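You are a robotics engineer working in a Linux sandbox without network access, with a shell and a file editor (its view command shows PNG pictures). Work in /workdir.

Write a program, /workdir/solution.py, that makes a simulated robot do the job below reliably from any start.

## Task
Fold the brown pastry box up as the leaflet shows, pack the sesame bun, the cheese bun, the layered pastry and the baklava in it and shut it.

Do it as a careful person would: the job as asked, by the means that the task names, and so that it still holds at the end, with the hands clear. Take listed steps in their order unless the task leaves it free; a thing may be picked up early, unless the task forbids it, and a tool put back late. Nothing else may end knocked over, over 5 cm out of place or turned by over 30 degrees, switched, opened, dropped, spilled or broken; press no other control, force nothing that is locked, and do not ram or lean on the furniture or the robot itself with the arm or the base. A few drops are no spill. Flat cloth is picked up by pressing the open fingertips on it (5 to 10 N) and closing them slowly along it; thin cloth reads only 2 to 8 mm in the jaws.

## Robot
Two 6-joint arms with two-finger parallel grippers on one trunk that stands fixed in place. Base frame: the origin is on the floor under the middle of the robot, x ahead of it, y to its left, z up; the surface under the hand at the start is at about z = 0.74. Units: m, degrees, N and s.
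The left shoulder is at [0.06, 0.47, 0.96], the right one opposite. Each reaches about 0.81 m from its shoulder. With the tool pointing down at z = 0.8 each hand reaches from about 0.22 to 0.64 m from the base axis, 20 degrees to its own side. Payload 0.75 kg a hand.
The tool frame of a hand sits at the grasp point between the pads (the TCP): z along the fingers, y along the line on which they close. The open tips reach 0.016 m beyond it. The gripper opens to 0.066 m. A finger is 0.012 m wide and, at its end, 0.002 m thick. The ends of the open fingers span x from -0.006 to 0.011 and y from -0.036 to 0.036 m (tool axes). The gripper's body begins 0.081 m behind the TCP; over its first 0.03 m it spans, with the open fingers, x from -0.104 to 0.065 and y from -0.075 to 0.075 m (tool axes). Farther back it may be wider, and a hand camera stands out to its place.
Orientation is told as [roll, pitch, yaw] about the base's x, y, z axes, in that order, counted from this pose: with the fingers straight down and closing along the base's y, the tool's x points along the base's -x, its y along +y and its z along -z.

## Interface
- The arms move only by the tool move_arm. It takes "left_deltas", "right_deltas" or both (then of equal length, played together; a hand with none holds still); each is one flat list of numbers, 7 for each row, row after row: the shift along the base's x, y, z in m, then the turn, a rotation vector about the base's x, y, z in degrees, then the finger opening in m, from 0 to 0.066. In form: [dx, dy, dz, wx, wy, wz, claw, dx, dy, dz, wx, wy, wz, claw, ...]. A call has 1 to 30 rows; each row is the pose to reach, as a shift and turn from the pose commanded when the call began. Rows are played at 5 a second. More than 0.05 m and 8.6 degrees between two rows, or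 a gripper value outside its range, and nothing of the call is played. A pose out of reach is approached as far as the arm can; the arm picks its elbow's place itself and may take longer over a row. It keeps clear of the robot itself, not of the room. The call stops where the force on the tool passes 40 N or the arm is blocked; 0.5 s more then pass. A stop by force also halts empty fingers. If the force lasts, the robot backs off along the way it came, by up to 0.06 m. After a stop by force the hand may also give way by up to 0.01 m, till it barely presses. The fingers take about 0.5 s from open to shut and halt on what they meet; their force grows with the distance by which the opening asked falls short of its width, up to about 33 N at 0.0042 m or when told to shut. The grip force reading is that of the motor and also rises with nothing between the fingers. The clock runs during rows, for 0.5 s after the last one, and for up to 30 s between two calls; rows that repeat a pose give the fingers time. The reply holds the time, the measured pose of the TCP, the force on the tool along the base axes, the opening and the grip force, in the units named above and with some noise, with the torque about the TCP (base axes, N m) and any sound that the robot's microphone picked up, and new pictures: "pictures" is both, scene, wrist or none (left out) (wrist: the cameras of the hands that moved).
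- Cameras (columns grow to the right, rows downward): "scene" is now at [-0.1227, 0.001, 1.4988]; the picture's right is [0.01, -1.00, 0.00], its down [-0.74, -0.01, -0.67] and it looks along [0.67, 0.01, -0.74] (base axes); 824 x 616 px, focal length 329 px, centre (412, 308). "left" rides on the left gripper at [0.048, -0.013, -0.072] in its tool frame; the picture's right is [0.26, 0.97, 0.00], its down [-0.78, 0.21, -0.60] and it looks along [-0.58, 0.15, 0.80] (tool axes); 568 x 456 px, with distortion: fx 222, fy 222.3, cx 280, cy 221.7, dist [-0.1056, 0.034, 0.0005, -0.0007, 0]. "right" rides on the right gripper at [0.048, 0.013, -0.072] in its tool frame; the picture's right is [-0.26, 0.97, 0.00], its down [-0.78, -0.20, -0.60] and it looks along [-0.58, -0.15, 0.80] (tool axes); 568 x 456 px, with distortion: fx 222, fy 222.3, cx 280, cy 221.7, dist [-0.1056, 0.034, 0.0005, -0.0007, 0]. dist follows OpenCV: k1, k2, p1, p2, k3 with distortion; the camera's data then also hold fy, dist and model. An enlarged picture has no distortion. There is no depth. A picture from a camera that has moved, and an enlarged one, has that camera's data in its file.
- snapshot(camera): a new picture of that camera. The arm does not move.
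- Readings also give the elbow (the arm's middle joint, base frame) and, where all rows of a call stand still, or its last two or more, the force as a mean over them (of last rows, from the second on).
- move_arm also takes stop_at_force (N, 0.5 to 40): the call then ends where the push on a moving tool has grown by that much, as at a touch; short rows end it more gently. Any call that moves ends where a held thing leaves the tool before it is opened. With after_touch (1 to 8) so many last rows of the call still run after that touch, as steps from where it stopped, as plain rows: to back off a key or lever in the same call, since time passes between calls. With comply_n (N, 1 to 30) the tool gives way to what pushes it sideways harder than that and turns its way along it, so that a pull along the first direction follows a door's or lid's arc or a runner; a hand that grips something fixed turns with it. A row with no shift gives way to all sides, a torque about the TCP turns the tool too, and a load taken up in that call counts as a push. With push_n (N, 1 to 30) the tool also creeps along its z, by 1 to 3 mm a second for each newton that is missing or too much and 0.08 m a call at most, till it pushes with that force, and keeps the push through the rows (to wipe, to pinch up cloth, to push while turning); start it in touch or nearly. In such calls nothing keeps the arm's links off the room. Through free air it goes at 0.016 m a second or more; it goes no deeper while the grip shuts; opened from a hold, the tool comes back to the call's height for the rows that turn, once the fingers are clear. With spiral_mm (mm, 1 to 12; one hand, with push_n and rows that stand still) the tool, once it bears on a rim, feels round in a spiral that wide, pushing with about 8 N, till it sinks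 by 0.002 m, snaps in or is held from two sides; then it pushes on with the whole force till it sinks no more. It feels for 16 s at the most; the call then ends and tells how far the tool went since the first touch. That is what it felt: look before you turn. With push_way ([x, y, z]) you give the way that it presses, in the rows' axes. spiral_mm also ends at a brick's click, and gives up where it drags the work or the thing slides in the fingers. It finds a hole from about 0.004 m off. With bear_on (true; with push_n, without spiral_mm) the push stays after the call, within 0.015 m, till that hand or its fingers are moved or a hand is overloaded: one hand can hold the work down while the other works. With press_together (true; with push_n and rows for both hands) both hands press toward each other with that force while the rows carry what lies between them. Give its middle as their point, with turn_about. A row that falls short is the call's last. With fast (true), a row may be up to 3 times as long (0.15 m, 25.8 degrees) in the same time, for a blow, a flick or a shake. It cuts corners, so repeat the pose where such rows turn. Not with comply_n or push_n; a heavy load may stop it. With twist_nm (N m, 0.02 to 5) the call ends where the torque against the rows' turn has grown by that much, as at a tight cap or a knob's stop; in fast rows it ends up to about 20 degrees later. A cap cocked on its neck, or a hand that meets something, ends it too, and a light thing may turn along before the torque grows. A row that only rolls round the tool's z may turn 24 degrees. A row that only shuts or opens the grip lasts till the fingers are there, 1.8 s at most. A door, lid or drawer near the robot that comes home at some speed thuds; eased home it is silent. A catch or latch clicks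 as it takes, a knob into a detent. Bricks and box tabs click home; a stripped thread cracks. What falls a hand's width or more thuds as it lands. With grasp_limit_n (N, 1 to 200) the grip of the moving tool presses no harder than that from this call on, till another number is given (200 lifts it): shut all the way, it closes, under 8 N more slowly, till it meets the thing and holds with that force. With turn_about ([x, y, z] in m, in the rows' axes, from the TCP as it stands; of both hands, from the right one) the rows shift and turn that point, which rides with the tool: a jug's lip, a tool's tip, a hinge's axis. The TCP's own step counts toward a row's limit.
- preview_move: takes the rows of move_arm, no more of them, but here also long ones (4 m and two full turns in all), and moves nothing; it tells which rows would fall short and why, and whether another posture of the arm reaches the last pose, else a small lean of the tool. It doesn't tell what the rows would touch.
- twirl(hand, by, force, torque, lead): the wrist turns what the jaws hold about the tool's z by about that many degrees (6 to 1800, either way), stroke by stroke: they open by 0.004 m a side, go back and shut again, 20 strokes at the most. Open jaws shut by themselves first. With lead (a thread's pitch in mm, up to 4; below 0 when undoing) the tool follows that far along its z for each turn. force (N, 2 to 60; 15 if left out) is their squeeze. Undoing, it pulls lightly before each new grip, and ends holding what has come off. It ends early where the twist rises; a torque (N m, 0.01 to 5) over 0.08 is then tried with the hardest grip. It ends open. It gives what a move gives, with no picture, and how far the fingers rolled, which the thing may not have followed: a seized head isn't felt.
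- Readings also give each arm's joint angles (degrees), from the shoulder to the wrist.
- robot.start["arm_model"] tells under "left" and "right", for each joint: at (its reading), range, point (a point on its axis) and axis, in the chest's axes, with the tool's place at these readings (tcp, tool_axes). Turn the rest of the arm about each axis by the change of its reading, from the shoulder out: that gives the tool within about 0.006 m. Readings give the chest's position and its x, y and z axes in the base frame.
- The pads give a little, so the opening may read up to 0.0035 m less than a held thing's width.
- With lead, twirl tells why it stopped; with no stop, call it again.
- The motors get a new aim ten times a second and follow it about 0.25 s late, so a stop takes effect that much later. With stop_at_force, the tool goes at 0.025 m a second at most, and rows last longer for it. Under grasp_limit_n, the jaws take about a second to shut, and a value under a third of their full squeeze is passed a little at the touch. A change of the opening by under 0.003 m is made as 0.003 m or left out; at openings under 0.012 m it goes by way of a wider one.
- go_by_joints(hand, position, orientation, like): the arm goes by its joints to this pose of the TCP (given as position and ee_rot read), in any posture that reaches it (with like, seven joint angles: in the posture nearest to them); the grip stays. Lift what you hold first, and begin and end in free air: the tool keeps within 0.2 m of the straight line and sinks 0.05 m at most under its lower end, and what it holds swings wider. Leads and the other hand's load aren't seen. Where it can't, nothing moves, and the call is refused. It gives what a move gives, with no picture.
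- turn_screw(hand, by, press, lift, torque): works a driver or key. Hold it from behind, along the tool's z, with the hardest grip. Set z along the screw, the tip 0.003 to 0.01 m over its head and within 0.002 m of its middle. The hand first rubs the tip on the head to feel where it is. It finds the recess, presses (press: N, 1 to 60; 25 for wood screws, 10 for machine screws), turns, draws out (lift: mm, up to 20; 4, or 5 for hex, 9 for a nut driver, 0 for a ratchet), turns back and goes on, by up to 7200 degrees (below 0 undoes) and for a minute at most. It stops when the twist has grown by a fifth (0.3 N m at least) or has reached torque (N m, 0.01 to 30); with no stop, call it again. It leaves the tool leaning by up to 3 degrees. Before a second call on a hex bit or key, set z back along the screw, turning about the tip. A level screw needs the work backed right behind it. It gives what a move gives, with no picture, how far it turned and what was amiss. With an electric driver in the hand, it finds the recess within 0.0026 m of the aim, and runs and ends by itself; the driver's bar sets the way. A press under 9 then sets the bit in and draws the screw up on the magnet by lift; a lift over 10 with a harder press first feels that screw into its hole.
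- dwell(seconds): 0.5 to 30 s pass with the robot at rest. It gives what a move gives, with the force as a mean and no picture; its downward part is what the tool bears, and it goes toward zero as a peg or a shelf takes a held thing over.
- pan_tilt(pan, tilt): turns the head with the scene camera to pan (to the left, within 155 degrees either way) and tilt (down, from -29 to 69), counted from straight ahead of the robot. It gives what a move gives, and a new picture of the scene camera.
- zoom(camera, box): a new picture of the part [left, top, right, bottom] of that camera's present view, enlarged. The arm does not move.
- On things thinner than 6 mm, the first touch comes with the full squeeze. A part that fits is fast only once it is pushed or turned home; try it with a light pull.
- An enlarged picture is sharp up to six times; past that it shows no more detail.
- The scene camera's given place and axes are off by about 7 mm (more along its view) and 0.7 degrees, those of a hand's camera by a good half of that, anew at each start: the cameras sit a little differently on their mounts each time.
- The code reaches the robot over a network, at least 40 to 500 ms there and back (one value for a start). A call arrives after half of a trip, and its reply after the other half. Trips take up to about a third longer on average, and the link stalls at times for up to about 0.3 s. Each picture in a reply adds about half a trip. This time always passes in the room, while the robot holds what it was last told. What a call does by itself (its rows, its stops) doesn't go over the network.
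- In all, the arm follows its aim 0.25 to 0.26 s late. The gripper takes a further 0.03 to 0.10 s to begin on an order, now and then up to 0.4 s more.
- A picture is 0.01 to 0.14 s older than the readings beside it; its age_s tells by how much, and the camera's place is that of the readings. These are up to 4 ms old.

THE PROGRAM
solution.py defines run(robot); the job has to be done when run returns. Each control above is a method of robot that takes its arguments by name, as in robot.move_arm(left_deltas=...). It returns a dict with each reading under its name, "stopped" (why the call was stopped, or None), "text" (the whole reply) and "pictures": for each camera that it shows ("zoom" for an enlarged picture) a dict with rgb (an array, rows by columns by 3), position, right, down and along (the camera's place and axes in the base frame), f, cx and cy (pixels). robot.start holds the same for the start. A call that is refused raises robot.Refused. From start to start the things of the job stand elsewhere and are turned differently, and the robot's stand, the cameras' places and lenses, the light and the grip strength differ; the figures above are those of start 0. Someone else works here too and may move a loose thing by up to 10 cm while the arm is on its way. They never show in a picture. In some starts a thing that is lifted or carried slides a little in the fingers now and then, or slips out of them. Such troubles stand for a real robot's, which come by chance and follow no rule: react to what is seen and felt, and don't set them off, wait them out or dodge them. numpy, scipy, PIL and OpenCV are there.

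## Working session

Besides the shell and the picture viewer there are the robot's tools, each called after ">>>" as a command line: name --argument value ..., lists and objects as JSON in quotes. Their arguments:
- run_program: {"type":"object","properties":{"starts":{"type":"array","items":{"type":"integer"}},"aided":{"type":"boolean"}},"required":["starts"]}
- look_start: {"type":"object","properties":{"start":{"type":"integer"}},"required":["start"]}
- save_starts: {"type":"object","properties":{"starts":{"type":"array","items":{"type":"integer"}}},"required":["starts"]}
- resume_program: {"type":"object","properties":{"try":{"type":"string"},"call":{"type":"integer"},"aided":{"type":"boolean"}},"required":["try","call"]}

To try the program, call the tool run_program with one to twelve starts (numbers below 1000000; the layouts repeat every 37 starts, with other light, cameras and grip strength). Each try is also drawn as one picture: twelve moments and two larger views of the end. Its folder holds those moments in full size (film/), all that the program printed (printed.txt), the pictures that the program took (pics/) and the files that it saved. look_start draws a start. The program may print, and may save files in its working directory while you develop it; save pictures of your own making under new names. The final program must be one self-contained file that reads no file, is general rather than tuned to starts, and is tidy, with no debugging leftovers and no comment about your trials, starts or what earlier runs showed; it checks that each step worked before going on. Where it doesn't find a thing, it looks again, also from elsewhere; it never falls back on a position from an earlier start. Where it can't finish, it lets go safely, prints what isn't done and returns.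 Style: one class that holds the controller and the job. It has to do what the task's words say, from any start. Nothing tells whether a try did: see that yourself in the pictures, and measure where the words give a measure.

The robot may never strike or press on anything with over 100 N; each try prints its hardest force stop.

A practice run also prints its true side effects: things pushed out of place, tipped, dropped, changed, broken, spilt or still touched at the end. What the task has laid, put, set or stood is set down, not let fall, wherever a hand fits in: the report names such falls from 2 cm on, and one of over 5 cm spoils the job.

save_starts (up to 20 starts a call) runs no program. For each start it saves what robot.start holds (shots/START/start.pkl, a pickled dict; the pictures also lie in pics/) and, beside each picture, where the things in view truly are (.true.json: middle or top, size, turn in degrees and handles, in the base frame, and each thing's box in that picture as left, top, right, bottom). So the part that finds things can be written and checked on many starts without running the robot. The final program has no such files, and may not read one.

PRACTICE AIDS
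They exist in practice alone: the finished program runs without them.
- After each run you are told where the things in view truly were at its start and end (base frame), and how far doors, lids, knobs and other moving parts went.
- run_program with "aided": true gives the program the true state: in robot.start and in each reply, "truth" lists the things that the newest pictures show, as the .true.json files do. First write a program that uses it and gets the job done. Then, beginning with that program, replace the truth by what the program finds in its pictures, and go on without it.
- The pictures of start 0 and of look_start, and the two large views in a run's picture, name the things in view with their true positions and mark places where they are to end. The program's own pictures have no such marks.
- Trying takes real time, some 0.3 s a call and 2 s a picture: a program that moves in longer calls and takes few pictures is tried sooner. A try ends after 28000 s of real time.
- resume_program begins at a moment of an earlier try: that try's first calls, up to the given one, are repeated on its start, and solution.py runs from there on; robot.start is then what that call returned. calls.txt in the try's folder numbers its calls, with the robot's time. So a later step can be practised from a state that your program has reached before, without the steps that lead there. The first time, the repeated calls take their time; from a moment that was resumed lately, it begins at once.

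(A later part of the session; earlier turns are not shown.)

```bash
cd /workdir && ls && wc -l src/*.py && cat src/a_math.py
```

```text
an1.py
an2.py
cam.py
dry.py
err007.pkl
ex
hm.py
lg.sh
lg2.sh
lib0.py
lib1.py
m.png
mk.py
mk.sh
mk2.py
mont.py
pics
pv.py
runs
shots
solution.py
src
src_old1
st1.py
start0
summ.py
t1.py
t10.py
t11.py
t12.py
t13.py
t14.py
t15.py
t16.py
t17.py
t18.py
t19.py
t2.py
t20.py
t21.py
t22.py
t23.py
t24.py
t3.py
t4.py
t5.py
t6.py
t7.py
t8.py
t9.py
vis.py
  503 src/a_math.py
   90 src/b_pastry.py
  409 src/c_ctrl.py
  593 src/d_job.py
   77 src/dev.py
 1672 total
"""Folds the pastry box as its leaflet shows, packs the four pastries and shuts the lid.

The hands and cameras are first calibrated on the flat blank. After that a hinged model of the box is
fitted to the pictures after every step, and all motions are laid out in the box's frame: origin in the
middle of its floor, Y toward the lid, X toward the far side wall. Units are m, N and degrees; only
joint angles are in radians.
"""
import re
from types import SimpleNamespace

import cv2
import numpy as np
from scipy.ndimage import maximum_filter
from scipy.optimize import least_squares, minimize
from scipy.spatial.transform import Rotation

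LEFT, RIGHT, SCENE = "left", "right", "scene"
MIRROR, OTHER = {LEFT: -1, RIGHT: 1}, {LEFT: RIGHT, RIGHT: LEFT}
X, Y, Z = np.eye(3)
NONE = np.zeros(3)
TABLE = 0.74
PLATFORM_X, PLATFORM_Z = 0.18, 0.833      # front edge and top of the plate that carries the arms


# ---------------------------------------------------------------- geometry

def vec(*values):
    return np.array(values, float)


def unit(v):
    return np.asarray(v, float) / np.linalg.norm(v)


def cos_sin(degrees):
    return np.cos(np.radians(degrees)), np.sin(np.radians(degrees))


def turn(rotvec):
    return Rotation.from_rotvec(rotvec, degrees=True).as_matrix()


def turn_between(to, start):
    return Rotation.from_matrix(to @ start.T).as_rotvec(degrees=True)


def about_y(a):
    return np.array([[np.cos(a), 0, np.sin(a)], [0, 1, 0], [-np.sin(a), 0, np.cos(a)]])


def about_z(a):
    return np.array([[np.cos(a), -np.sin(a), 0], [np.sin(a), np.cos(a), 0], [0, 0, 1]])


def tool_axes(along, closing):
    """Tool orientation with the fingers along one direction and closing as nearly as can be along another."""
    z = unit(along)
    y = unit(closing - z * (closing @ z))
    return np.column_stack([np.cross(y, z), y, z])


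def rigid(R, p):
    T = np.eye(4)
    T[:3, :3], T[:3, 3] = R, p
    return T


def nudge(six):
    """Rigid motion given as a shift and a rotation vector."""
    return rigid(turn(six[3:]), six[:3])


def flat_pose(x, y, yaw):
    return rigid(turn(yaw * Z), vec(x, y, TABLE))


def yaw_of(pose):
    return np.degrees(np.arctan2(pose[1, 0], pose[0, 0]))


def place_of(pose):
    return vec(*pose[:2, 3], yaw_of(pose))


def apart(a, b):
    """How far two poses of the box lie apart, a turn counting as at the ends of the blank."""
    x, y, yaw = place_of(np.linalg.inv(a) @ b)
    return max(np.hypot(x, y), np.radians(abs(yaw)) * 0.2)


def apply(T, points):
    return points @ T[:3, :3].T + T[:3, 3]


# ---------------------------------------------------------------- arm model

TOOL_DOWN = np.diag([-1.0, 1.0, -1.0])
UPPER_ARM, FOREARM, WRIST_TO_TCP = vec(0.06, 0, 0.3), 0.3, 0.1997
JOINT_RANGE = np.radians([[-175, 175], [-104, 70], [2, 178], [-175, 175], [-105, 126], [-175, 175]])
JOINT_FRICTION = np.radians([0.25, 0.6, 0.46, 0.14, 0.14, 0.33])    # lag behind the command
FRICTION_PER_SAG = vec(0, 0.18, 0, 0, 0, 0)                         # further lag under load
JOINT_SAG = np.radians([0, 2.95, 1.75, 5.5, 4.5, 0])                # per metre of the hand's lever
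JOINT_STIFFNESS = vec(70, 250, 200, 60, 90, 10)                     # N m per radian
TIP_X, TIP_Z, TIP_HALF_WIDTH, TIP_THICKNESS = 0.003, 0.015, 0.005, 0.002
FULL_GAP = 0.066
HAND_CORNERS = np.array([(x, side * y, -behind) for side in (1, -1) for x, y, behind in (      # from the tip
    (0.033, 0.075, 0.097), (-0.033, 0.075, 0.097), (0.065, 0.022, 0.088), (-0.104, 0.023, 0.105), (-0.104, 0.023, 0.16))])


def shoulder(hand):
    return vec(0.06, -0.47 * MIRROR[hand], 0.96)


def forward(hand, q):
    """TCP position and orientation at the given joint angles."""
    m = MIRROR[hand]
    waist = about_z(m * q[0])
    forearm = waist @ about_y(q[1] + q[2])
    R = forearm @ about_z(m * q[3]) @ about_y(q[4]) @ about_z(m * q[5])
    return shoulder(hand) + waist @ about_y(q[1]) @ UPPER_ARM + forearm[:, 2] * FOREARM + R[:, 2] * WRIST_TO_TCP, R


def inverse(hand, p, R, near=None):
    """Joint angles for a TCP pose, with the wrist as near as can be to a given posture; None if out of reach."""
    m = MIRROR[hand]
    wrist = p - R[:, 2] * WRIST_TO_TCP - shoulder(hand)
    upper, kink = np.linalg.norm(UPPER_ARM), np.arctan2(UPPER_ARM[0], UPPER_ARM[2])
    if np.linalg.norm(wrist) > upper + FOREARM:
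        return None
    waist = np.arctan2(wrist[1], wrist[0])
    elbow = np.arccos((wrist @ wrist - upper ** 2 - FOREARM ** 2) / (2 * upper * FOREARM))
    pitch = np.arctan2(np.hypot(*wrist[:2]), wrist[2])
    pitch -= np.arctan2(FOREARM * np.sin(elbow), upper + FOREARM * np.cos(elbow))
    M = (about_z(waist) @ about_y(pitch + elbow)).T @ R
    q = vec(m * waist, pitch - kink, elbow + kink, m * np.arctan2(M[1, 2], M[0, 2]),
            np.arccos(np.clip(M[2, 2], -1, 1)), m * np.arctan2(M[2, 1], -M[2, 0]))
    if near is None:
        return q
    flipped = q + [0, 0, 0, np.pi, -2 * q[4], np.pi]
    options = [near + (c - near + np.pi) % (2 * np.pi) - np.pi for c in (q, flipped)]
    return min(options, key=lambda c: np.abs(c - near).sum())


def wrist_reach(hand, tip, R):
    return np.linalg.norm(tip - R[:, 2] * (WRIST_TO_TCP + TIP_Z) - shoulder(hand), axis=-1).max()


def clear_of_platform(tip, R):
    corners = tip + HAND_CORNERS @ R.T
    return ((corners[:, 0] > PLATFORM_X + 0.015) | (corners[:, 2] > PLATFORM_Z + 0.02)).all()


def jacobian(hand, q, point):
    """Velocity of a point of the tool for each joint."""
    m = MIRROR[hand]
    waist = about_z(m * q[0])
    forearm = waist @ about_y(q[1] + q[2])
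    p, R = forward(hand, q)
    base, wrist = shoulder(hand), p - R[:, 2] * WRIST_TO_TCP
    axes = [m * Z, waist[:, 1], waist[:, 1], m * forearm[:, 2], (forearm @ about_z(m * q[3]))[:, 1], m * R[:, 2]]
    pivots = [base, base, wrist - forearm[:, 2] * FOREARM, wrist, wrist, wrist]
    return np.cross(axes, p + R @ point - np.array(pivots)).T


def sag(hand, q):
    return -JOINT_SAG * jacobian(hand, q, vec(-0.01, 0, -0.12))[2]


# ---------------------------------------------------------------- box model

CARD = 0.003
SIDE_X, END_Y, EAR_Y, WALL = 0.0865, 0.0915, 0.0884, 0.053
LID_X, LID_START, LID_END = 0.083, 0.1445, 0.319
(FLOOR, FRONT, TOP, INNER, BACK, LID, FLAP), PANEL_COUNT = range(7), 15
SIDE, WING = {1: 7, -1: 8}, {1: 9, -1: 10}
EAR = {(1, -1): 11, (1, 1): 12, (-1, -1): 13, (-1, 1): 14}


def blank_panels():
    """For each panel: its parent, a point on its crease, the way it extends from there and its outline."""
    def mirrored(half):
        return half + [(-x, y) for x, y in half[::-1]]

    panels = {
        FLOOR: (None, (0, 0), (0, 0), mirrored([(SIDE_X, -END_Y), (SIDE_X, END_Y)])),
        FRONT: (FLOOR, (0, -END_Y), (0, -1), mirrored([(0.088, -END_Y), (0.088, -0.1445)])),
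        TOP: (FRONT, (0, -0.1445), (0, -1), mirrored([(0.0845, -0.1445), (0.0845, -0.152)])),
        INNER: (TOP, (0, -0.152), (0, -1), mirrored([(0.0845, -0.152), (0.0815, -0.2035), (0.065, -0.2035),
                                                    (0.0635, -0.2065), (0.0325, -0.2065), (0.031, -0.2035)])),
        BACK: (FLOOR, (0, END_Y), (0, 1), mirrored([(0.087, END_Y), (0.087, LID_START)])),
        LID: (BACK, (0, LID_START), (0, 1), mirrored([(LID_X, LID_START), (LID_X, LID_END)])),
        FLAP: (LID, (0, LID_END), (0, 1), mirrored([(0.0785, LID_END), (0.0665, 0.365)]))}
    side = [(SIDE_X, -EAR_Y), (0.14, -EAR_Y), (0.14, EAR_Y), (SIDE_X, EAR_Y)]
    wing = [(LID_X, 0.1513), (0.091, 0.153), (0.101, 0.16), (0.111, 0.17), (0.12, 0.184), (0.129, 0.201),
            (0.129, 0.2955), (LID_X, 0.313)]
    ear = [(0.0905, EAR_Y), (0.1385, EAR_Y), (0.1385, 0.129), (0.1295, 0.149), (0.0905, 0.149)]
    for e in (1, -1):
        panels[SIDE[e]] = (FLOOR, (e * SIDE_X, 0), (e, 0), [(e * x, y) for x, y in side])
        panels[WING[e]] = (LID, (e * LID_X, 0), (e, 0), [(e * x, y) for x, y in wing])
        for f in (1, -1):
            panels[EAR[e, f]] = (SIDE[e], (0, f * EAR_Y), (0, f), [(e * x, f * y) for x, y in ear])
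    return [panels[i] for i in range(PANEL_COUNT)]


PANELS = blank_panels()
SLOTS = [[(e * x, y) for x, y in ((0.03, -0.0872), (0.0665, -0.0872), (0.0665, -0.0832), (0.03, -0.0832))]
         for e in (1, -1)]
OUTLINES = [(i, panel[3]) for i, panel in enumerate(PANELS)] + [(-1, slot) for slot in SLOTS]
MAP_CORNER, MAP_SCALE = vec(-0.175, -0.25), 2000


def panel_map():
    labels = np.full((1300, 700), -1, np.int16)
    for i, outline in OUTLINES:
        corners = np.round((np.array(outline) - MAP_CORNER) * MAP_SCALE * 16 - 8).astype(np.int32)
        cv2.fillPoly(labels, [corners], i, shift=4)
    return labels


PANEL_MAP = panel_map()


def panel_at(xy):
    """The panel at points of the flat blank, -1 beside it."""
    cell = ((xy - MAP_CORNER) * MAP_SCALE).astype(int)
    return PANEL_MAP[np.clip(cell[..., 1], 0, 1299), np.clip(cell[..., 0], 0, 699)]


def edge_samples():
    """Points along all cuts and creases of the blank."""
    rows = []
    for i, outline in OUTLINES:
        i, outline = max(i, FLOOR), np.array(outline)
        for a, b in zip(outline, np.roll(outline, -1, 0)):
            count, along = int(np.linalg.norm(b - a) / 0.005), unit(b - a)
            for share in (np.arange(count) + 0.5) / max(count, 1):
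                p, out = a + (b - a) * share, vec(along[1], -along[0])
                out = out if panel_at(p - out * 0.001) == i else -out
                beyond = panel_at(p + out * 0.0007)
                if beyond < 0 or beyond == PANELS[i][0]:
                    rows.append((*p, *along, *out, i, beyond >= 0))
    rows = np.array(rows)
    return SimpleNamespace(at=rows[:, :2], along=rows[:, 2:4], out=rows[:, 4:6], panel=rows[:, 6].astype(int),
                           crease=rows[:, 7] > 0)


EDGES = edge_samples()


def panel_poses(pose, folds):
    """For each panel the motion that takes its place in the flat blank (mid-card) to its present one."""
    poses = [pose @ rigid(np.eye(3), Z * CARD / 2)]
    for (parent, crease, way, _), angle in zip(PANELS[1:], folds[1:]):
        crease, way, (c, s) = vec(*crease, 0), vec(*way, 0), cos_sin(angle)
        R = np.eye(3) + (c - 1) * (np.outer(way, way) + np.outer(Z, Z)) + s * (np.outer(Z, way) - np.outer(way, Z))
        poses.append(poses[parent] @ rigid(R, crease - R @ crease))
    return np.array(poses)


def card_points(pose, folds):
    T = panel_poses(pose, folds)[EDGES.panel]
    return np.einsum("nij,nj->ni", T[:, :3, :2], EDGES.at) + T[:, :3, 3]


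def angles_of(panel, low, high):
    """The states of one crease that a picture has to decide between."""
    return [{panel: angle} for angle in range(low, high + 1, 3)]


def lid_angles(low, high):
    """States of the back wall and the lid, with the lid between two angles to the table."""
    return [{BACK: back, LID: rise - back} for rise in np.arange(low, high, 1.5) for back in range(0, 97, 6)
            if -8 <= rise - back <= max(45, rise - 60) and back >= rise - 96]


def front_angles(fronts, overs):
    """States of the front wall and of what is rolled over it."""
    return [{FRONT: front, TOP: min(over / 2, 90), INNER: over - min(over / 2, 90)} for front in fronts for over in overs]


# ---------------------------------------------------------------- pictures

def make_view(picture):
    """A picture with its camera as the robot tells it, made ready for finding edges."""
    u, _, v = np.linalg.svd(np.array([picture["right"], picture["down"], picture["along"]], float).T)
    told = rigid(u @ v, picture["position"])
    rgb = np.ascontiguousarray(picture["rgb"][..., :3])
    red, blue = rgb[..., 0].astype(int), rgb[..., 2].astype(int)
    black, hidden = (cv2.dilate(cv2.morphologyEx(mask.astype(np.float32), cv2.MORPH_OPEN, np.ones((7, 7))), np.ones((9, 9)))
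                     for mask in (red < 36, (red < 50) | ((red - blue < 18) & (red < 130))))
    lens = picture.get("dist")
    return SimpleNamespace(
        told=told, pose=told, rgb=rgb, black=black, hidden=hidden,
        focal=vec(picture["f"], picture.get("fy") or picture["f"]), centre=vec(picture["cx"], picture["cy"]) - 0.5,
        lens=np.zeros(5) if lens is None else np.array(lens, float),
        log=np.log(cv2.GaussianBlur(rgb.astype(np.float32), (0, 0), 0.8) + 12))


def project(view, points):
    d = (points - view.pose[:3, 3]) @ view.pose[:3, :3]
    depth = np.maximum(d[..., 2], 1e-3)
    x, y = d[..., 0] / depth, d[..., 1] / depth
    r = np.minimum(x * x + y * y, 4.0)
    k1, k2, p1, p2, k3 = view.lens
    radial = 1 + r * (k1 + r * (k2 + r * k3))
    bent = [x * radial + 2 * p1 * x * y + p2 * (r + 2 * x * x), y * radial + p1 * (r + 2 * y * y) + 2 * p2 * x * y]
    return np.stack(bent, -1) * view.focal + view.centre


def sample(image, pixels, outside=0):
    pixels = pixels.astype(np.float32)
    return cv2.remap(image, pixels[..., 0], pixels[..., 1], cv2.INTER_LINEAR,
                     borderMode=cv2.BORDER_CONSTANT, borderValue=outside)


def yellowness(log):
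    return (log[..., 0] + log[..., 1]) / 2 - log[..., 2]


def contrast_of(step):
    """Strength of a step in log colour; a change of hue counts more than one of brightness."""
    grey = step.mean(-1)
    return np.sqrt(grey ** 2 + 4 * ((step - grey[..., None]) ** 2).sum(-1))


def edge_points(view, poses):
    """Both corners of each card edge as the view shows them, and the edge's direction."""
    T = poses[EDGES.panel]
    at, along, out = (np.einsum("nij,nj->ni", T[:, :3, :2], a) for a in (EDGES.at, EDGES.along, EDGES.out))
    at = at + T[:, :3, 3]
    to_eye = view.pose[:3, 3] - at
    face = T[:, :3, 2] * np.sign((T[:, :3, 2] * to_eye).sum(1))[:, None] * CARD / 2
    return at + face, np.where(((out * to_eye).sum(1) > 0)[:, None], at - face, at + face), along


def in_sight(view, poses, points):
    """Which edge points lie before the camera with no other panel in between."""
    eye = view.pose[:3, 3]
    seen = (points - eye) @ view.pose[:3, 2] > 0.02
    for i, T in enumerate(poses):
        a, b = (points - T[:3, 3]) @ T[:3, :3], (eye - T[:3, 3]) @ T[:3, :3]
        share = a[:, 2] / (a[:, 2] - b[2] + 1e-12)
        crossing = a[:, :2] + (b[:2] - a[:, :2]) * np.clip(share, 0, 1)[:, None]
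        seen &= ~((EDGES.panel != i) & (share > 0) & (share < 1) & (np.abs(a[:, 2]) > 0.002) & (panel_at(crossing) == i))
    return seen


def edge_contrast(view, pose, folds, reach):
    """Contrast of the picture at each pixel offset across each visible edge point of the model."""
    poses = panel_poses(pose, folds)
    near, far, along = edge_points(view, poses)
    a, b = project(view, near), project(view, far)
    use = in_sight(view, poses, near) & (~EDGES.crease | (np.abs(folds[EDGES.panel]) > 25))
    index = np.flatnonzero(use & (sample(view.hidden, a[None], 1)[0] < 0.01))
    a, b = a[index], b[index]
    if not len(index):
        return index, a, a, np.zeros((0, 2 * reach + 1))
    tangent = project(view, near[index] + along[index] * 0.002) - a
    length = np.linalg.norm(tangent, axis=1, keepdims=True) + 1e-9
    normal = tangent[:, ::-1] * (1, -1) / length
    tangent *= np.minimum(1, 4 / length)
    contrast = 0
    for corner in (a, b):
        pixels = corner[:, None] + normal[:, None] * np.arange(-reach - 1, reach + 2.0)[:, None]
        strip = np.mean([sample(view.log, pixels + tangent[:, None] * k) for k in (-1, -0.5, 0, 0.5, 1)], 0)
        strength = contrast_of(strip[:, 2:] - strip[:, :-2])
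        contrast = contrast + np.where(sample(view.hidden, pixels, 1)[:, 1:-1] > 0.01, 0, strength) / 2
    return index, a, normal, contrast


def fit_box(views, pose, folds, spread, free=(), fold_spread=20, reaches=(12, 8, 5, 3, 3)):
    """Draws the model onto the edges in the pictures by moving the box and turning the creases in free."""
    free = list(free)
    prior = np.r_[spread, [fold_spread] * len(free)] ** -2.0
    x, information = np.zeros(len(prior)), np.diag(prior)
    hit, panel = np.zeros(0), np.zeros(0, int)

    def state(x):
        turned = folds.copy()
        turned[free] += x[6:]
        return rigid(turn(x[3:6]) @ pose[:3, :3], pose[:3, 3] + x[:3]), turned

    steps = np.r_[[1e-4] * 3, [0.02] * 3, [0.1] * len(free)]
    for reach in reaches:
        varied = [panel_poses(*state(x + step)) for step in np.diag(steps)]
        offsets, found = np.arange(-reach, reach + 1.0), []
        for view in views:
            index, a, normal, contrast = edge_contrast(view, *state(x), reach)
            merit = np.minimum(contrast, 0.3) * np.exp(-0.6 * (offsets / reach) ** 2) + contrast * 1e-3
            best = np.clip(merit.argmax(1), 1, 2 * reach - 1)
            before, peak, after = (contrast[np.arange(len(index)), best + k] for k in (-1, 0, 1))
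            miss = offsets[best] + np.clip((before - after) / np.minimum(before - 2 * peak + after, -1e-6) / 2, -0.5, 0.5)
            slopes = [((project(view, edge_points(view, p)[0][index]) - a) * normal).sum(1) for p in varied]
            found.append((np.array(slopes).T / steps, miss, np.clip((peak - 0.025) / 0.08, 0, 1), EDGES.panel[index]))
        J, miss, trust, panel = (np.concatenate(column) for column in zip(*found))
        change = np.zeros(len(x))
        for slack in (reach, reach / 2, reach / 3, reach / 3):
            weight = 0.25 * trust / (1 + ((miss - J @ change) / max(slack, 1)) ** 2) ** 2
            information = J.T @ (J * weight[:, None]) + np.diag(prior)
            change = np.linalg.solve(information, J.T @ (weight * miss) - prior * x)
        x = x + change
        hit = trust * (np.abs(miss - J @ change) < 1.5)
    fitted_pose, fitted_folds = state(x)
    return SimpleNamespace(pose=fitted_pose, folds=fitted_folds, covariance=np.linalg.inv(information),
                           hits=hit.sum(), quality=hit.sum() / max(len(hit), 20),
                           panel_hits=np.bincount(panel, hit, PANEL_COUNT),
                           panel_points=np.bincount(panel, minlength=PANEL_COUNT))


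def support(views, pose, folds):
    """How many of the model's visible edge points meet an edge in the pictures, beyond those that do by chance."""
    peaks = np.concatenate([edge_contrast(view, pose, folds, 2)[3].max(1, initial=0) for view in views])
    return (np.clip((peaks - 0.025) / 0.08, 0, 1) - 0.4).sum()


def with_angles(folds, angles):
    folds = folds.copy()
    folds[list(angles)] = list(angles.values())
    return folds


def fit_on_table(views, pose, folds, free=(), reaches=(20, 12, 8, 5, 3, 3)):
    fit = fit_box(views, pose, folds, (0.01, 0.01, 1e-4, 0.01, 0.01, 3), free, reaches=reaches)
    fit.pose = flat_pose(*place_of(fit.pose))
    fit.support = support(views, fit.pose, fit.folds)
    return fit


def fit_state(views, pose, folds, questions):
    """Fits the box from what is expected and from the likeliest answer to each question, and takes the better."""
    free = sorted({panel for states in questions for panel in states[0]})
    fits = [fit_on_table(views, pose, folds, free)]
    if questions:
        pose = fits[0].pose
        for states in questions:
            folds = max((with_angles(folds, state) for state in states), key=lambda tried: support(views, pose, tried))
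        fits.append(fit_on_table(views, pose, folds, free, (6, 4, 3, 3)))
    return max(fits, key=lambda fit: fit.support)


def top_view(view, image, xs, ys, height=0.0):
    """The image as seen from straight above, rows along x and columns along y."""
    x, y = np.meshgrid(xs, ys, indexing="ij")
    return sample(image, project(view, np.stack([x, y, np.full(x.shape, TABLE + height)], -1)))


def edge_maps(view, hidden, middle, span, cell, rating):
    """The table seen from above, rated as an edge of each of 24 directions from the colours to its left and right."""
    xs, ys = (np.arange(-span, span, cell) + x for x in middle[:2])
    seen = cv2.erode(top_view(view, 1 - hidden, xs, ys), np.ones((5, 5))) > 0.5
    sides = [cv2.GaussianBlur(top_view(view, view.log, xs - s * cell, ys + c * cell), (0, 0), 0.7)
             for c, s in zip(*cos_sin(np.arange(0, 360, 15)))]
    edges = [cv2.dilate(edge * seen, np.ones((3, 3))) for edge in rating(np.array(sides), np.roll(sides, 12, 0))]
    return SimpleNamespace(edges=edges, seen=seen, corner=(xs[0], ys[0]), cell=cell, eye=view.pose[:3, 3])


def edge_votes(maps, points, ways, shifts):
    """For each shift along x and y, how well edge points with their directions meet the edges in the maps."""
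    votes = np.zeros((len(shifts), len(shifts)))
    for ray, way in zip(points - maps.eye, ways):
        scale, way = (TABLE - maps.eye[2]) / min(ray[2], -0.01), way - ray * way[2] / min(ray[2], -0.01)
        rows, columns = (np.round((maps.eye[k] + (ray[k] + shifts) * scale - maps.corner[k]) / maps.cell).astype(int)
                         for k in (0, 1))
        edge = maps.edges[round(np.degrees(np.arctan2(way[1], way[0])) / 15) % 24]
        votes += edge.take(rows, 0, mode="clip").take(columns, 1, mode="clip")
    return votes


def card_edge_rating(left, right):
    across = contrast_of(left - right)
    return np.clip((across - np.roll(across, 6, 0)) / 0.08, 0, 1)


def search_box(view, pose, folds, span, yaws):
    """Shifts and turns the model over the table and gives the poses that meet most edges of the picture."""
    maps = edge_maps(view, view.hidden, pose[:3, 3], span + 0.45, 0.003, card_edge_rating)
    maps.edges = [(edge - cv2.blur(edge, (21, 21))) * maps.seen for edge in maps.edges]
    shifts, found = np.arange(-span, span, 0.006), []
    for yaw in yaws:
        turned = rigid(turn(yaw * Z) @ pose[:3, :3], pose[:3, 3])
        poses = panel_poses(turned, folds)
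        points, _, along = edge_points(view, poses)
        use = np.flatnonzero(in_sight(view, poses, points) & (~EDGES.crease | (np.abs(folds[EDGES.panel]) > 25)))[::2]
        votes = edge_votes(maps, points[use], along[use], shifts)
        i, j = np.unravel_index(votes.argmax(), votes.shape)
        found.append((votes[i, j], rigid(turned[:3, :3], turned[:3, 3] + vec(shifts[i], shifts[j], 0))))
    return [place for _, place in sorted(found, key=lambda item: -item[0])[:4]]


def free_room(view):
    """A function that gives the distance of points from the grey and white things on the table, below 0 within them."""
    cell = 0.004
    xs, ys = np.arange(PLATFORM_X + 0.06, 0.85, cell), np.arange(-0.5, 0.75, cell)
    yellow, seen = top_view(view, yellowness(view.log), xs, ys), top_view(view, 1 - view.black, xs, ys) > 0.5
    grey = cv2.morphologyEx((seen & (yellow < 0.45 * np.median(yellow[seen]))).astype(np.uint8), cv2.MORPH_OPEN, np.ones((2, 2)))
    taken = np.zeros_like(grey)
    for contour in cv2.findContours(grey, cv2.RETR_EXTERNAL, cv2.CHAIN_APPROX_SIMPLE)[0]:
        hull = cv2.convexHull(contour)
        if cv2.contourArea(hull) * cell ** 2 > 0.004 and cv2.boundingRect(hull)[2] * cell < 0.7:
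            cv2.fillConvexPoly(taken, hull, 1)
    outside, inside = (cv2.distanceTransform(mask, cv2.DIST_L2, 5) for mask in (1 - taken, taken))
    room = np.minimum(outside - inside, 100) * np.float32(cell)
    return lambda points: sample(room, ((points[:, 1::-1] - (ys[0], xs[0])) / cell)[None], 1)[0]
```

```bash
cd /workdir && cat src/c_ctrl.py
```

```text
class Setback(Exception):
    """A step did not go as planned."""


class PastryBoxJob:
    """Drives both arms in calibrated coordinates and does the job."""

    def __init__(self, robot):
        self.robot = robot
        self.reading = dict(robot.start)
        self.head = robot.start["pictures"][SCENE]
        self.joint_offset = {hand: np.zeros(6) for hand in MIRROR}
        self.mount = {camera: np.zeros(6) for camera in (LEFT, RIGHT, SCENE)}
        self.box, self.folds, self.questions = None, np.zeros(PANEL_COUNT), ()
        self.room, self.clicks, self.packed = None, 0, []
        self.hands = {hand: SimpleNamespace(finger=0, lag=np.zeros(6), trim=np.zeros(6)) for hand in MIRROR}
        for hand, state in self.hands.items():
            self.take_up(hand)
            state.sent = state.sent[0], TOOL_DOWN

    # ------------------------------------------------------------ motion

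    def call(self, control, **arguments):
        try:
            reply = getattr(self.robot, control)(**arguments)
        except self.robot.Refused as refusal:
            raise Setback(f"{control} was refused: {refusal}") from None
        self.reading.update(reply)
        self.clicks += sum(line.count("click") for line in reply["text"].splitlines() if "heard" in line)
        return reply

    def told_pose(self, hand):
        R = Rotation.from_euler("xyz", self.reading[hand + "_ee_rot"], degrees=True).as_matrix() @ TOOL_DOWN
        return np.array(self.reading[hand + "_position"]), R

    def joints(self, hand):
        coarse = np.radians(self.reading[hand + "_joint angles"])[[0, 1, 3, 4, 5, 6]]
        q = inverse(hand, *self.told_pose(hand), coarse)
        return coarse if q is None else q

    def gap(self, hand):
        return self.reading[hand + "_grip_width"]

    def tip_in_tool(self, hand, gap):
        """The steered point: the end of one finger's inner face, or midway between the two."""
        return vec(TIP_X, self.hands[hand].finger * gap / 2, TIP_Z)

    def tip(self, hand):
        p, R = forward(hand, self.joints(hand) + self.joint_offset[hand])
        return p + R @ self.tip_in_tool(hand, self.gap(hand))

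    def miss(self, hand):
        """How far the tip is from where it was sent."""
        return self.tip(hand) - self.hands[hand].p

    def steer_finger(self, hand, finger):
        state = self.hands[hand]
        state.p = state.p + state.R[:, 1] * (finger - state.finger) * state.gap / 2
        state.finger = finger

    def resting_command(self, hand):
        """The command that keeps the hand where it is; the robot falls back on it after a stop."""
        q = self.joints(hand)
        return forward(hand, q - sag(hand, q))

    def take_up(self, hand):
        """Goes on from where the hand is."""
        state = self.hands[hand]
        state.p, state.R = self.tip(hand), forward(hand, self.joints(hand) + self.joint_offset[hand])[1]
        state.q, state.gap, state.push, state.sent = self.joints(hand), self.gap(hand), NONE, self.resting_command(hand)

    def posture(self, hand, p, R, gap, near=None):
        """Joint readings that put the tip at p, None if the arm has none."""
        q = inverse(hand, p - R @ self.tip_in_tool(hand, gap), R, near)
        if q is None:
            return None
        q = q - self.joint_offset[hand]
        return q if ((q > JOINT_RANGE[:, 0]) & (q < JOINT_RANGE[:, 1])).all() else None

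    def spread_out(self, paths, step, twist):
        """Fills the paths in with small steps, the same number for each hand."""
        keys = ("p", "R", "gap", "push")
        rows = {hand: [{key: getattr(self.hands[hand], key) for key in keys}] for hand in paths}
        for k in range(max(map(len, paths.values()))):
            legs = {hand: (rows[hand][-1], {**rows[hand][-1], **path[min(k, len(path) - 1)]})
                    for hand, path in paths.items()}
            count = max(max(np.linalg.norm(b["p"] - a["p"]) / step, np.linalg.norm(turn_between(b["R"], a["R"])) / twist)
                        for a, b in legs.values())
            count = max(1, int(np.ceil(count - 1e-6)))
            for hand, (a, b) in legs.items():
                for share in np.arange(1, count + 1) / count:
                    row = {key: a[key] * (1 - share) + b[key] * share for key in ("p", "gap", "push")}
                    rows[hand].append({**row, "R": turn(turn_between(b["R"], a["R"]) * share) @ a["R"]})
        return {hand: path[1:] for hand, path in rows.items()}

    def commands(self, hand, rows):
        """Poses to command so that the soft joints reach the rows and press with the rows' push."""
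        state, out = self.hands[hand], []
        last, lag = state.q, state.lag
        for row in rows:
            q = self.posture(hand, row["p"], row["R"], row["gap"], last)
            if q is None or row["p"][2] < TABLE - 0.006:
                raise Setback(f"the {hand} hand cannot go to {np.round(row['p'], 3)}")
            lag, last = np.clip(lag + (q - last) / np.radians(0.25), -1, 1), q
            give = jacobian(hand, q, self.tip_in_tool(hand, row["gap"])).T @ row["push"] / JOINT_STIFFNESS
            droop = sag(hand, q)
            lead = (JOINT_FRICTION + FRICTION_PER_SAG * np.abs(droop)) * lag
            out.append((*forward(hand, q - droop + lead + give + state.trim), row["gap"]))
        return out, dict(rows[-1], q=last, lag=lag)

    def move(self, paths, step=0.03, twist=7, hold=0, **options):
        """Moves the hands along lists of waypoints, each with any of p, R, gap and push, and stays hold rows."""
        paths = {hand: [path] if isinstance(path, dict) else path for hand, path in paths.items()}
        rows = {hand: path + path[-1:] * hold for hand, path in self.spread_out(paths, step, twist).items()}
        planned = {hand: self.commands(hand, path) for hand, path in rows.items()}
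        reply = self.play([dict(zip(rows, poses)) for poses in zip(*(poses for poses, _ in planned.values()))], **options)
        for hand, (_, reached) in planned.items():
            vars(self.hands[hand]).update(reached)
        return reply

    def within_limits(self, goals):
        """The commands with more of them in between wherever a step is longer than the robot allows."""
        rows = [{hand: self.hands[hand].sent for hand in goals[0]}]
        for goal in goals:
            legs = {hand: (p, R, goal[hand][0] - p, turn_between(goal[hand][1], R)) for hand, (p, R, *_) in rows[-1].items()}
            count = 1 + int(max(max(np.linalg.norm(leg[2]) / 0.048, np.linalg.norm(leg[3]) / 8.3) for leg in legs.values()))
            rows += [{hand: (p + shift * share, turn(twist * share) @ R, goal[hand][2])
                      for hand, (p, R, shift, twist) in legs.items()} for share in np.arange(1, count + 1) / count]
        return rows[1:]

    def play(self, goals, pictures=None, carrying=False, **options):
        """Sends the commands; card that slips from between the fingers halts the robot but is no reason to end."""
        while goals:
            goals = self.within_limits(goals)
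            batch, goals = goals[:30], goals[30:]
            for hand in batch[0]:
                p0, R0 = self.hands[hand].sent
                options[hand + "_deltas"] = [float(x) for p, R, gap in (row[hand] for row in batch)
                                             for x in (*(p - p0), *turn_between(R, R0), np.clip(gap, 0, FULL_GAP))]
            if pictures and not goals:
                options["pictures"] = pictures
            reply = self.call("move_arm", **options)
            slipped = re.search(r"row (\d+).*left the tool", reply["stopped"] or "")
            if slipped and not carrying:
                resting = {hand: (*state.sent, state.gap) for hand, state in self.hands.items()}
                goals = [{**resting, **row} for row in batch[int(slipped[1]) - 1:] + goals]
                for hand, state in self.hands.items():
                    state.sent = self.resting_command(hand)
            elif reply["stopped"] or "short" in reply["text"]:
                for hand in (MIRROR if reply["stopped"] else batch[0]):
                    self.take_up(hand)
                raise Setback(f"the arm was stopped: {reply['stopped'] or 'out of reach'}")
            else:
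                for hand, (p, R, _) in batch[-1].items():
                    self.hands[hand].sent = p, R
        return reply

    def settle(self, hand):
        """In free air: takes out what the tip is still off."""
        state = self.hands[hand]
        state.trim = np.clip(state.trim + state.q - self.joints(hand), -0.02, 0.02)

    def travel(self, goals, **options):
        """Long moves through free air, evenly in the joints and never lower than their ends."""
        paths = {}
        for hand, goal in goals.items():
            state = self.hands[hand]
            goal = {"R": state.R, "gap": state.gap, **goal}
            q = self.posture(hand, goal["p"], goal["R"], goal["gap"])
            if q is None:
                raise Setback(f"the {hand} hand cannot reach {np.round(goal['p'], 3)}")
            paths[hand], state.trim = [], np.zeros(6)
            count = 2 + int(np.abs(q - state.q).max() / np.radians(7))
            for share in np.arange(1, count + 1) / count:
                p, R = forward(hand, state.q + (q - state.q) * share + self.joint_offset[hand])
                p = p + R @ self.tip_in_tool(hand, goal["gap"])
                p[2] = max(p[2], min(state.p[2], goal["p"][2]))
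                paths[hand].append(dict(p=p, R=R, gap=goal["gap"], push=NONE))
        return self.move(paths, step=0.047, twist=8.2, **options)

    def clear_height(self, hand):
        """The height at which a hand passes over all that is on its side of the table."""
        card = card_points(self.box, self.folds) if self.box is not None else np.zeros((1, 3))
        near = card[:, 2] if hand == LEFT else card[card[:, 1] < card[:, 1].min() + 0.18, 2]
        return max(TABLE + 0.1, near.max() + 0.04)

    def lift(self, *hands):
        """Takes the hands straight up, with the jaws a little open so that no card comes along."""
        paths = {}
        for hand in hands:
            state = self.hands[hand]
            up = vec(*state.p[:2], max(state.p[2], self.clear_height(hand)))
            while wrist_reach(hand, up, state.R) > 0.595:
                up += 0.005 * unit((shoulder(hand) - up) * (1, 1, 0))
            paths[hand] = [dict(push=NONE), dict(p=up, gap=max(state.gap, 0.012))]
        self.move(paths)

    def park(self, *hands):
        """Takes the hands out of the way and out of the head camera's view of the work."""
        spots = {hand: vec(0.3, -0.52 * MIRROR[hand], TABLE + 0.29) for hand in hands}
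        hands = [hand for hand in hands if np.linalg.norm(self.hands[hand].p - spots[hand]) > 0.04]
        low = [hand for hand in hands if self.hands[hand].p[2] < self.clear_height(hand) - 0.005]
        if low:
            self.lift(*low)
        for hand in hands:
            self.steer_finger(hand, 0)
        if hands:
            self.travel({hand: dict(p=spots[hand], R=self.leaning(0, 0, 45, False)) for hand in hands}, hold=1)
        for hand in hands:
            self.resync(hand)

    def let_go(self):
        """Frees both hands from whatever they hold or press on, and parks them."""
        for hand, state in self.hands.items():
            for back in (0.03, 0.0, 0.0):
                try:
                    if state.p[2] < self.clear_height(hand):
                        self.steer_finger(hand, 0)
                        opened = min(FULL_GAP, max(state.gap, self.gap(hand) + 0.014))
                        self.move({hand: [dict(push=NONE), dict(gap=opened), {}, dict(p=state.p - back * state.R[:, 2])]})
                    self.park(hand)
                    break
                except Setback:
                    continue

    def resync(self, hand):
        """In free air: a hand that rests far from its goal shows that the robot's commanded pose is another."""
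        state = self.hands[hand]
        (p, R), (goal, axes) = self.told_pose(hand), forward(hand, state.q)
        if np.linalg.norm(p - goal) > 0.005 or np.linalg.norm(turn_between(R, axes)) > 1.5:
            state.sent = state.sent[0] + p - goal, R @ axes.T @ state.sent[1]

    # ------------------------------------------------------------ the box's frame

    def at(self, x, y, z=0.0):
        return apply(self.box, vec(x, y, z))

    def way(self, x, y, z=0.0):
        return self.box[:3, :3] @ vec(x, y, z)

    def in_box(self, p):
        return (p - self.box[:3, 3]) @ self.box[:3, :3]

    def leaning(self, to_x, to_y, facing, in_box=True):
        """Tool orientation with the wrist leaning toward X and Y and the hand's camera facing a bearing."""
        c, s = cos_sin(facing)
        R = tool_axes(-vec(*np.tan(np.radians([to_x, to_y])), 1), vec(-s, c, 0))
        return self.box[:3, :3] @ R if in_box else R

    def reaching(self, hand, points, facing, lean=(0, 0), reach=0.575):
        """The orientation with the least added lean toward the shoulder that brings all points within reach."""
        toward = unit((shoulder(hand) - np.mean(points, 0))[:2]) @ self.box[:2, :2]
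        for extra in np.arange(0, 0.7, 0.025):
            R = self.leaning(*np.degrees(np.arctan(np.tan(np.radians(lean)) + extra * toward)), facing)
            if wrist_reach(hand, np.array(points), R) < reach:
                return R
        raise Setback(f"the box is out of the {hand} hand's reach")

    def tip_clearance(self, hand, R):
        """How far the lowest corner of the fingertip lies below the steered point."""
        finger = self.hands[hand].finger
        thickness = abs(R[2, 1]) if finger == 0 else max(0, -finger * R[2, 1])
        return abs(R[2, 0]) * TIP_HALF_WIDTH + thickness * TIP_THICKNESS

    # ------------------------------------------------------------ seeing

    def camera_pose(self, view, joint_offset, mount):
        pose = view.told @ nudge(mount)
        if view.camera == SCENE:
            return pose
        true, told = (rigid(*forward(view.camera, view.q + offset)[::-1]) for offset in (joint_offset, 0))
        return true @ np.linalg.inv(told) @ pose

    def view(self, camera, picture):
        view = make_view(picture)
        view.camera, view.q = camera, None if camera == SCENE else self.joints(camera)
        view.pose = self.camera_pose(view, self.joint_offset.get(camera), self.mount[camera])
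        return view

    def hand_view(self, hand):
        return self.view(hand, self.call("snapshot", camera=hand)["pictures"][hand])

    def scene_view(self, points):
        """An enlarged picture of the head camera that shows all the points."""
        head = self.view(SCENE, self.head)
        pixels, size = project(head, points), np.array(head.rgb.shape[1::-1])
        half = np.minimum(((pixels.max(0) - pixels.min(0)) / size).max() / 2 * size + 12, size / 2)
        middle = np.clip((pixels.max(0) + pixels.min(0)) / 2, half, size - half)
        window = [int(x) for x in (*(middle - half), *(middle + half))]
        return self.view(SCENE, self.call("zoom", camera=SCENE, box=window)["pictures"]["zoom"])

    def area_view(self, middle, span):
        return self.scene_view(np.array([(middle[0] + x, middle[1] + y, TABLE) for x in (-span, span) for y in (-span, span)]))

    def box_view(self):
        return self.scene_view(card_points(self.box, self.folds))

    def turn_head(self, pan=8, tilt=54):
        self.head = self.call("pan_tilt", pan=pan, tilt=tilt)["pictures"][SCENE]
        return self.view(SCENE, self.head)

    def find_blank(self):
        """Finds the flat blank anywhere on the table and returns a close view of it with the fit."""
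        for pan, tilt in ((8, 54), (25, 45), (-15, 45)):
            view = self.turn_head(pan, tilt)
            fits = [fit_box([view], pose, self.folds, (0.01, 0.01, 0.01, 0.5, 0.5, 3), reaches=(6, 4, 3, 3))
                    for pose in search_box(view, flat_pose(0.45, 0.1, 0), self.folds, 0.42, range(-90, 91, 2))]
            self.box = max(fits, key=lambda fit: fit.hits).pose
            view = self.box_view()
            fit = fit_box([view], self.box, self.folds, (0.02, 0.02, 0.02, 2, 2, 3))
            if fit.quality > 0.6:
                self.box = flat_pose(*place_of(fit.pose))
                return view, fit
        raise Setback("the flat box is not in sight")

    def look(self, *questions, hands=()):
        """Brings the box's place up to date, and its creases as far as they are asked about."""
        views = [self.box_view()] + [self.hand_view(hand) for hand in hands]
        fit = fit_state(views, self.box, self.folds, questions)
        if fit.quality < 0.6:
            wide = self.area_view(self.at(0, 0.05), 0.4)
            again = max((fit_on_table([wide], pose, self.folds, reaches=(8, 5, 3, 3))
                         for pose in search_box(wide, self.box, self.folds, 0.15, range(-44, 45, 2))), key=lambda f: f.support)
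            if apart(again.pose, fit.pose) > 0.004:
                self.box = again.pose
                fit = max(fit, fit_state([self.box_view()] + views[1:], self.box, self.folds, questions), key=lambda f: f.quality)
        if fit.quality < 0.35:
            raise Setback("the box is not in sight")
        self.box, self.folds = fit.pose, fit.folds
        return fit

    # ------------------------------------------------------------ calibration

    def calibrate(self):
        """Finds the joints' offsets and the cameras' places from pictures of the blank in several postures."""
        postures = {LEFT: [(0, 0, 90), (-25, 0, 45), (20, 0, 0), (0, 30, -30), (0, 0, -90), (0, -20, 10)],
                    RIGHT: [(-10, -25, 90), (0, -5, 80), (-30, -10, 55), (-20, -35, 35), (15, -20, 5), (-5, -30, -25)]}
        self.park(LEFT, RIGHT)
        view, fit = self.find_blank()
        shots = [self.measure_shot(view, fit)]
        for hand, over in ((LEFT, -0.03), (RIGHT, -0.13)):
            for to_x, to_y, facing in postures[hand]:
                R, p = self.leaning(to_x, to_y, facing, False), self.at(0, over, 0.13)
                p[0] = np.clip(p[0], 0.33, 0.40)
                while wrist_reach(hand, p, R) > 0.575:
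                    p[1] -= 0.01 * MIRROR[hand]
                reply = self.travel({hand: dict(p=p, R=R, gap=FULL_GAP)}, hold=2, pictures="wrist")
                view = self.view(hand, reply["pictures"][hand])
                fit = self.fit_loosely(view, self.tip(hand))
                if fit.quality > 0.7 and fit.hits > 60:
                    shots.append(self.measure_shot(view, fit))
                    self.solve_calibration(shots)
            self.park(hand)
            if sum(shot.view.camera == hand for shot in shots) < 4:
                raise Setback(f"the {hand} hand's camera does not see the flat box")
            before = self.box
            self.look()
            if apart(before, self.box) > 0.006:
                raise Setback("the flat box has been moved")
        self.room = free_room(self.view(SCENE, self.head))

    def fit_loosely(self, view, tip):
        """Fits the blank to a picture of a hand whose pose may be some degrees off."""
        best = None
        for tilt in [NONE] + [sign * 3 * axis for axis in (X, Y, Z) for sign in (1, -1)]:
            start = rigid(turn(tilt), tip - turn(tilt) @ tip) @ self.box
            fit = fit_box([view], start, self.folds, (0.02, 0.02, 0.02, 6, 6, 6), reaches=(20, 14, 10, 7, 5, 3, 3))
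            if best is None or fit.hits > best.hits:
                best = fit
            if best.quality > 0.9:
                break
        return best

    @staticmethod
    def measure_shot(view, fit):
        """The blank's pose before the camera, with weights that allow for what the model leaves out."""
        lever = np.radians(np.cross(np.eye(3), fit.pose[:3, 3] - view.pose[:3, 3]).T)
        carry = np.block([[np.eye(3), lever], [np.zeros((3, 3)), np.eye(3)]])
        covariance = fit.covariance + carry @ np.diag([0.0004] * 3 + [0.1 * (view.camera != SCENE)] * 3) ** 2 @ carry.T
        return SimpleNamespace(view=view, seen=fit.pose, then=view.pose, weights=np.linalg.inv(np.linalg.cholesky(covariance)))

    def solve_calibration(self, shots):
        joint_spread = np.radians([0.6, 0.8, 0.8, 2.2, 2.2, 2.2])
        hand_spread, scene_spread = [0.003] * 3 + [0.35] * 3, [0.006, 0.006, 0.01, 0.6, 0.6, 0.6]
        spread = np.r_[joint_spread, joint_spread, hand_spread, hand_spread, scene_spread]

        def unpack(x):
            parts = (x[:30] * spread).reshape(5, 6)
            return (dict(zip((LEFT, RIGHT), parts)), dict(zip((LEFT, RIGHT, SCENE), parts[2:])),
                    self.box @ nudge(vec(x[30] / 100, x[31] / 100, 0, 0, 0, x[32])))

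        def misfit(x):
            offsets, mounts, box = unpack(x)
            out = [x[:30]]
            for shot in shots:
                camera = shot.view.camera
                seen = shot.then @ np.linalg.inv(self.camera_pose(shot.view, offsets.get(camera), mounts[camera])) @ box
                out.append(shot.weights @ np.r_[seen[:3, 3] - shot.seen[:3, 3], turn_between(seen[:3, :3], shot.seen[:3, :3])])
            return np.concatenate(out)

        solution = least_squares(misfit, np.zeros(33), loss="soft_l1", f_scale=2)
        self.joint_offset, self.mount, self.box = unpack(solution.x)
        for hand, state in self.hands.items():
            sent = state.sent
            self.take_up(hand)
            state.sent = sent
        return solution
```

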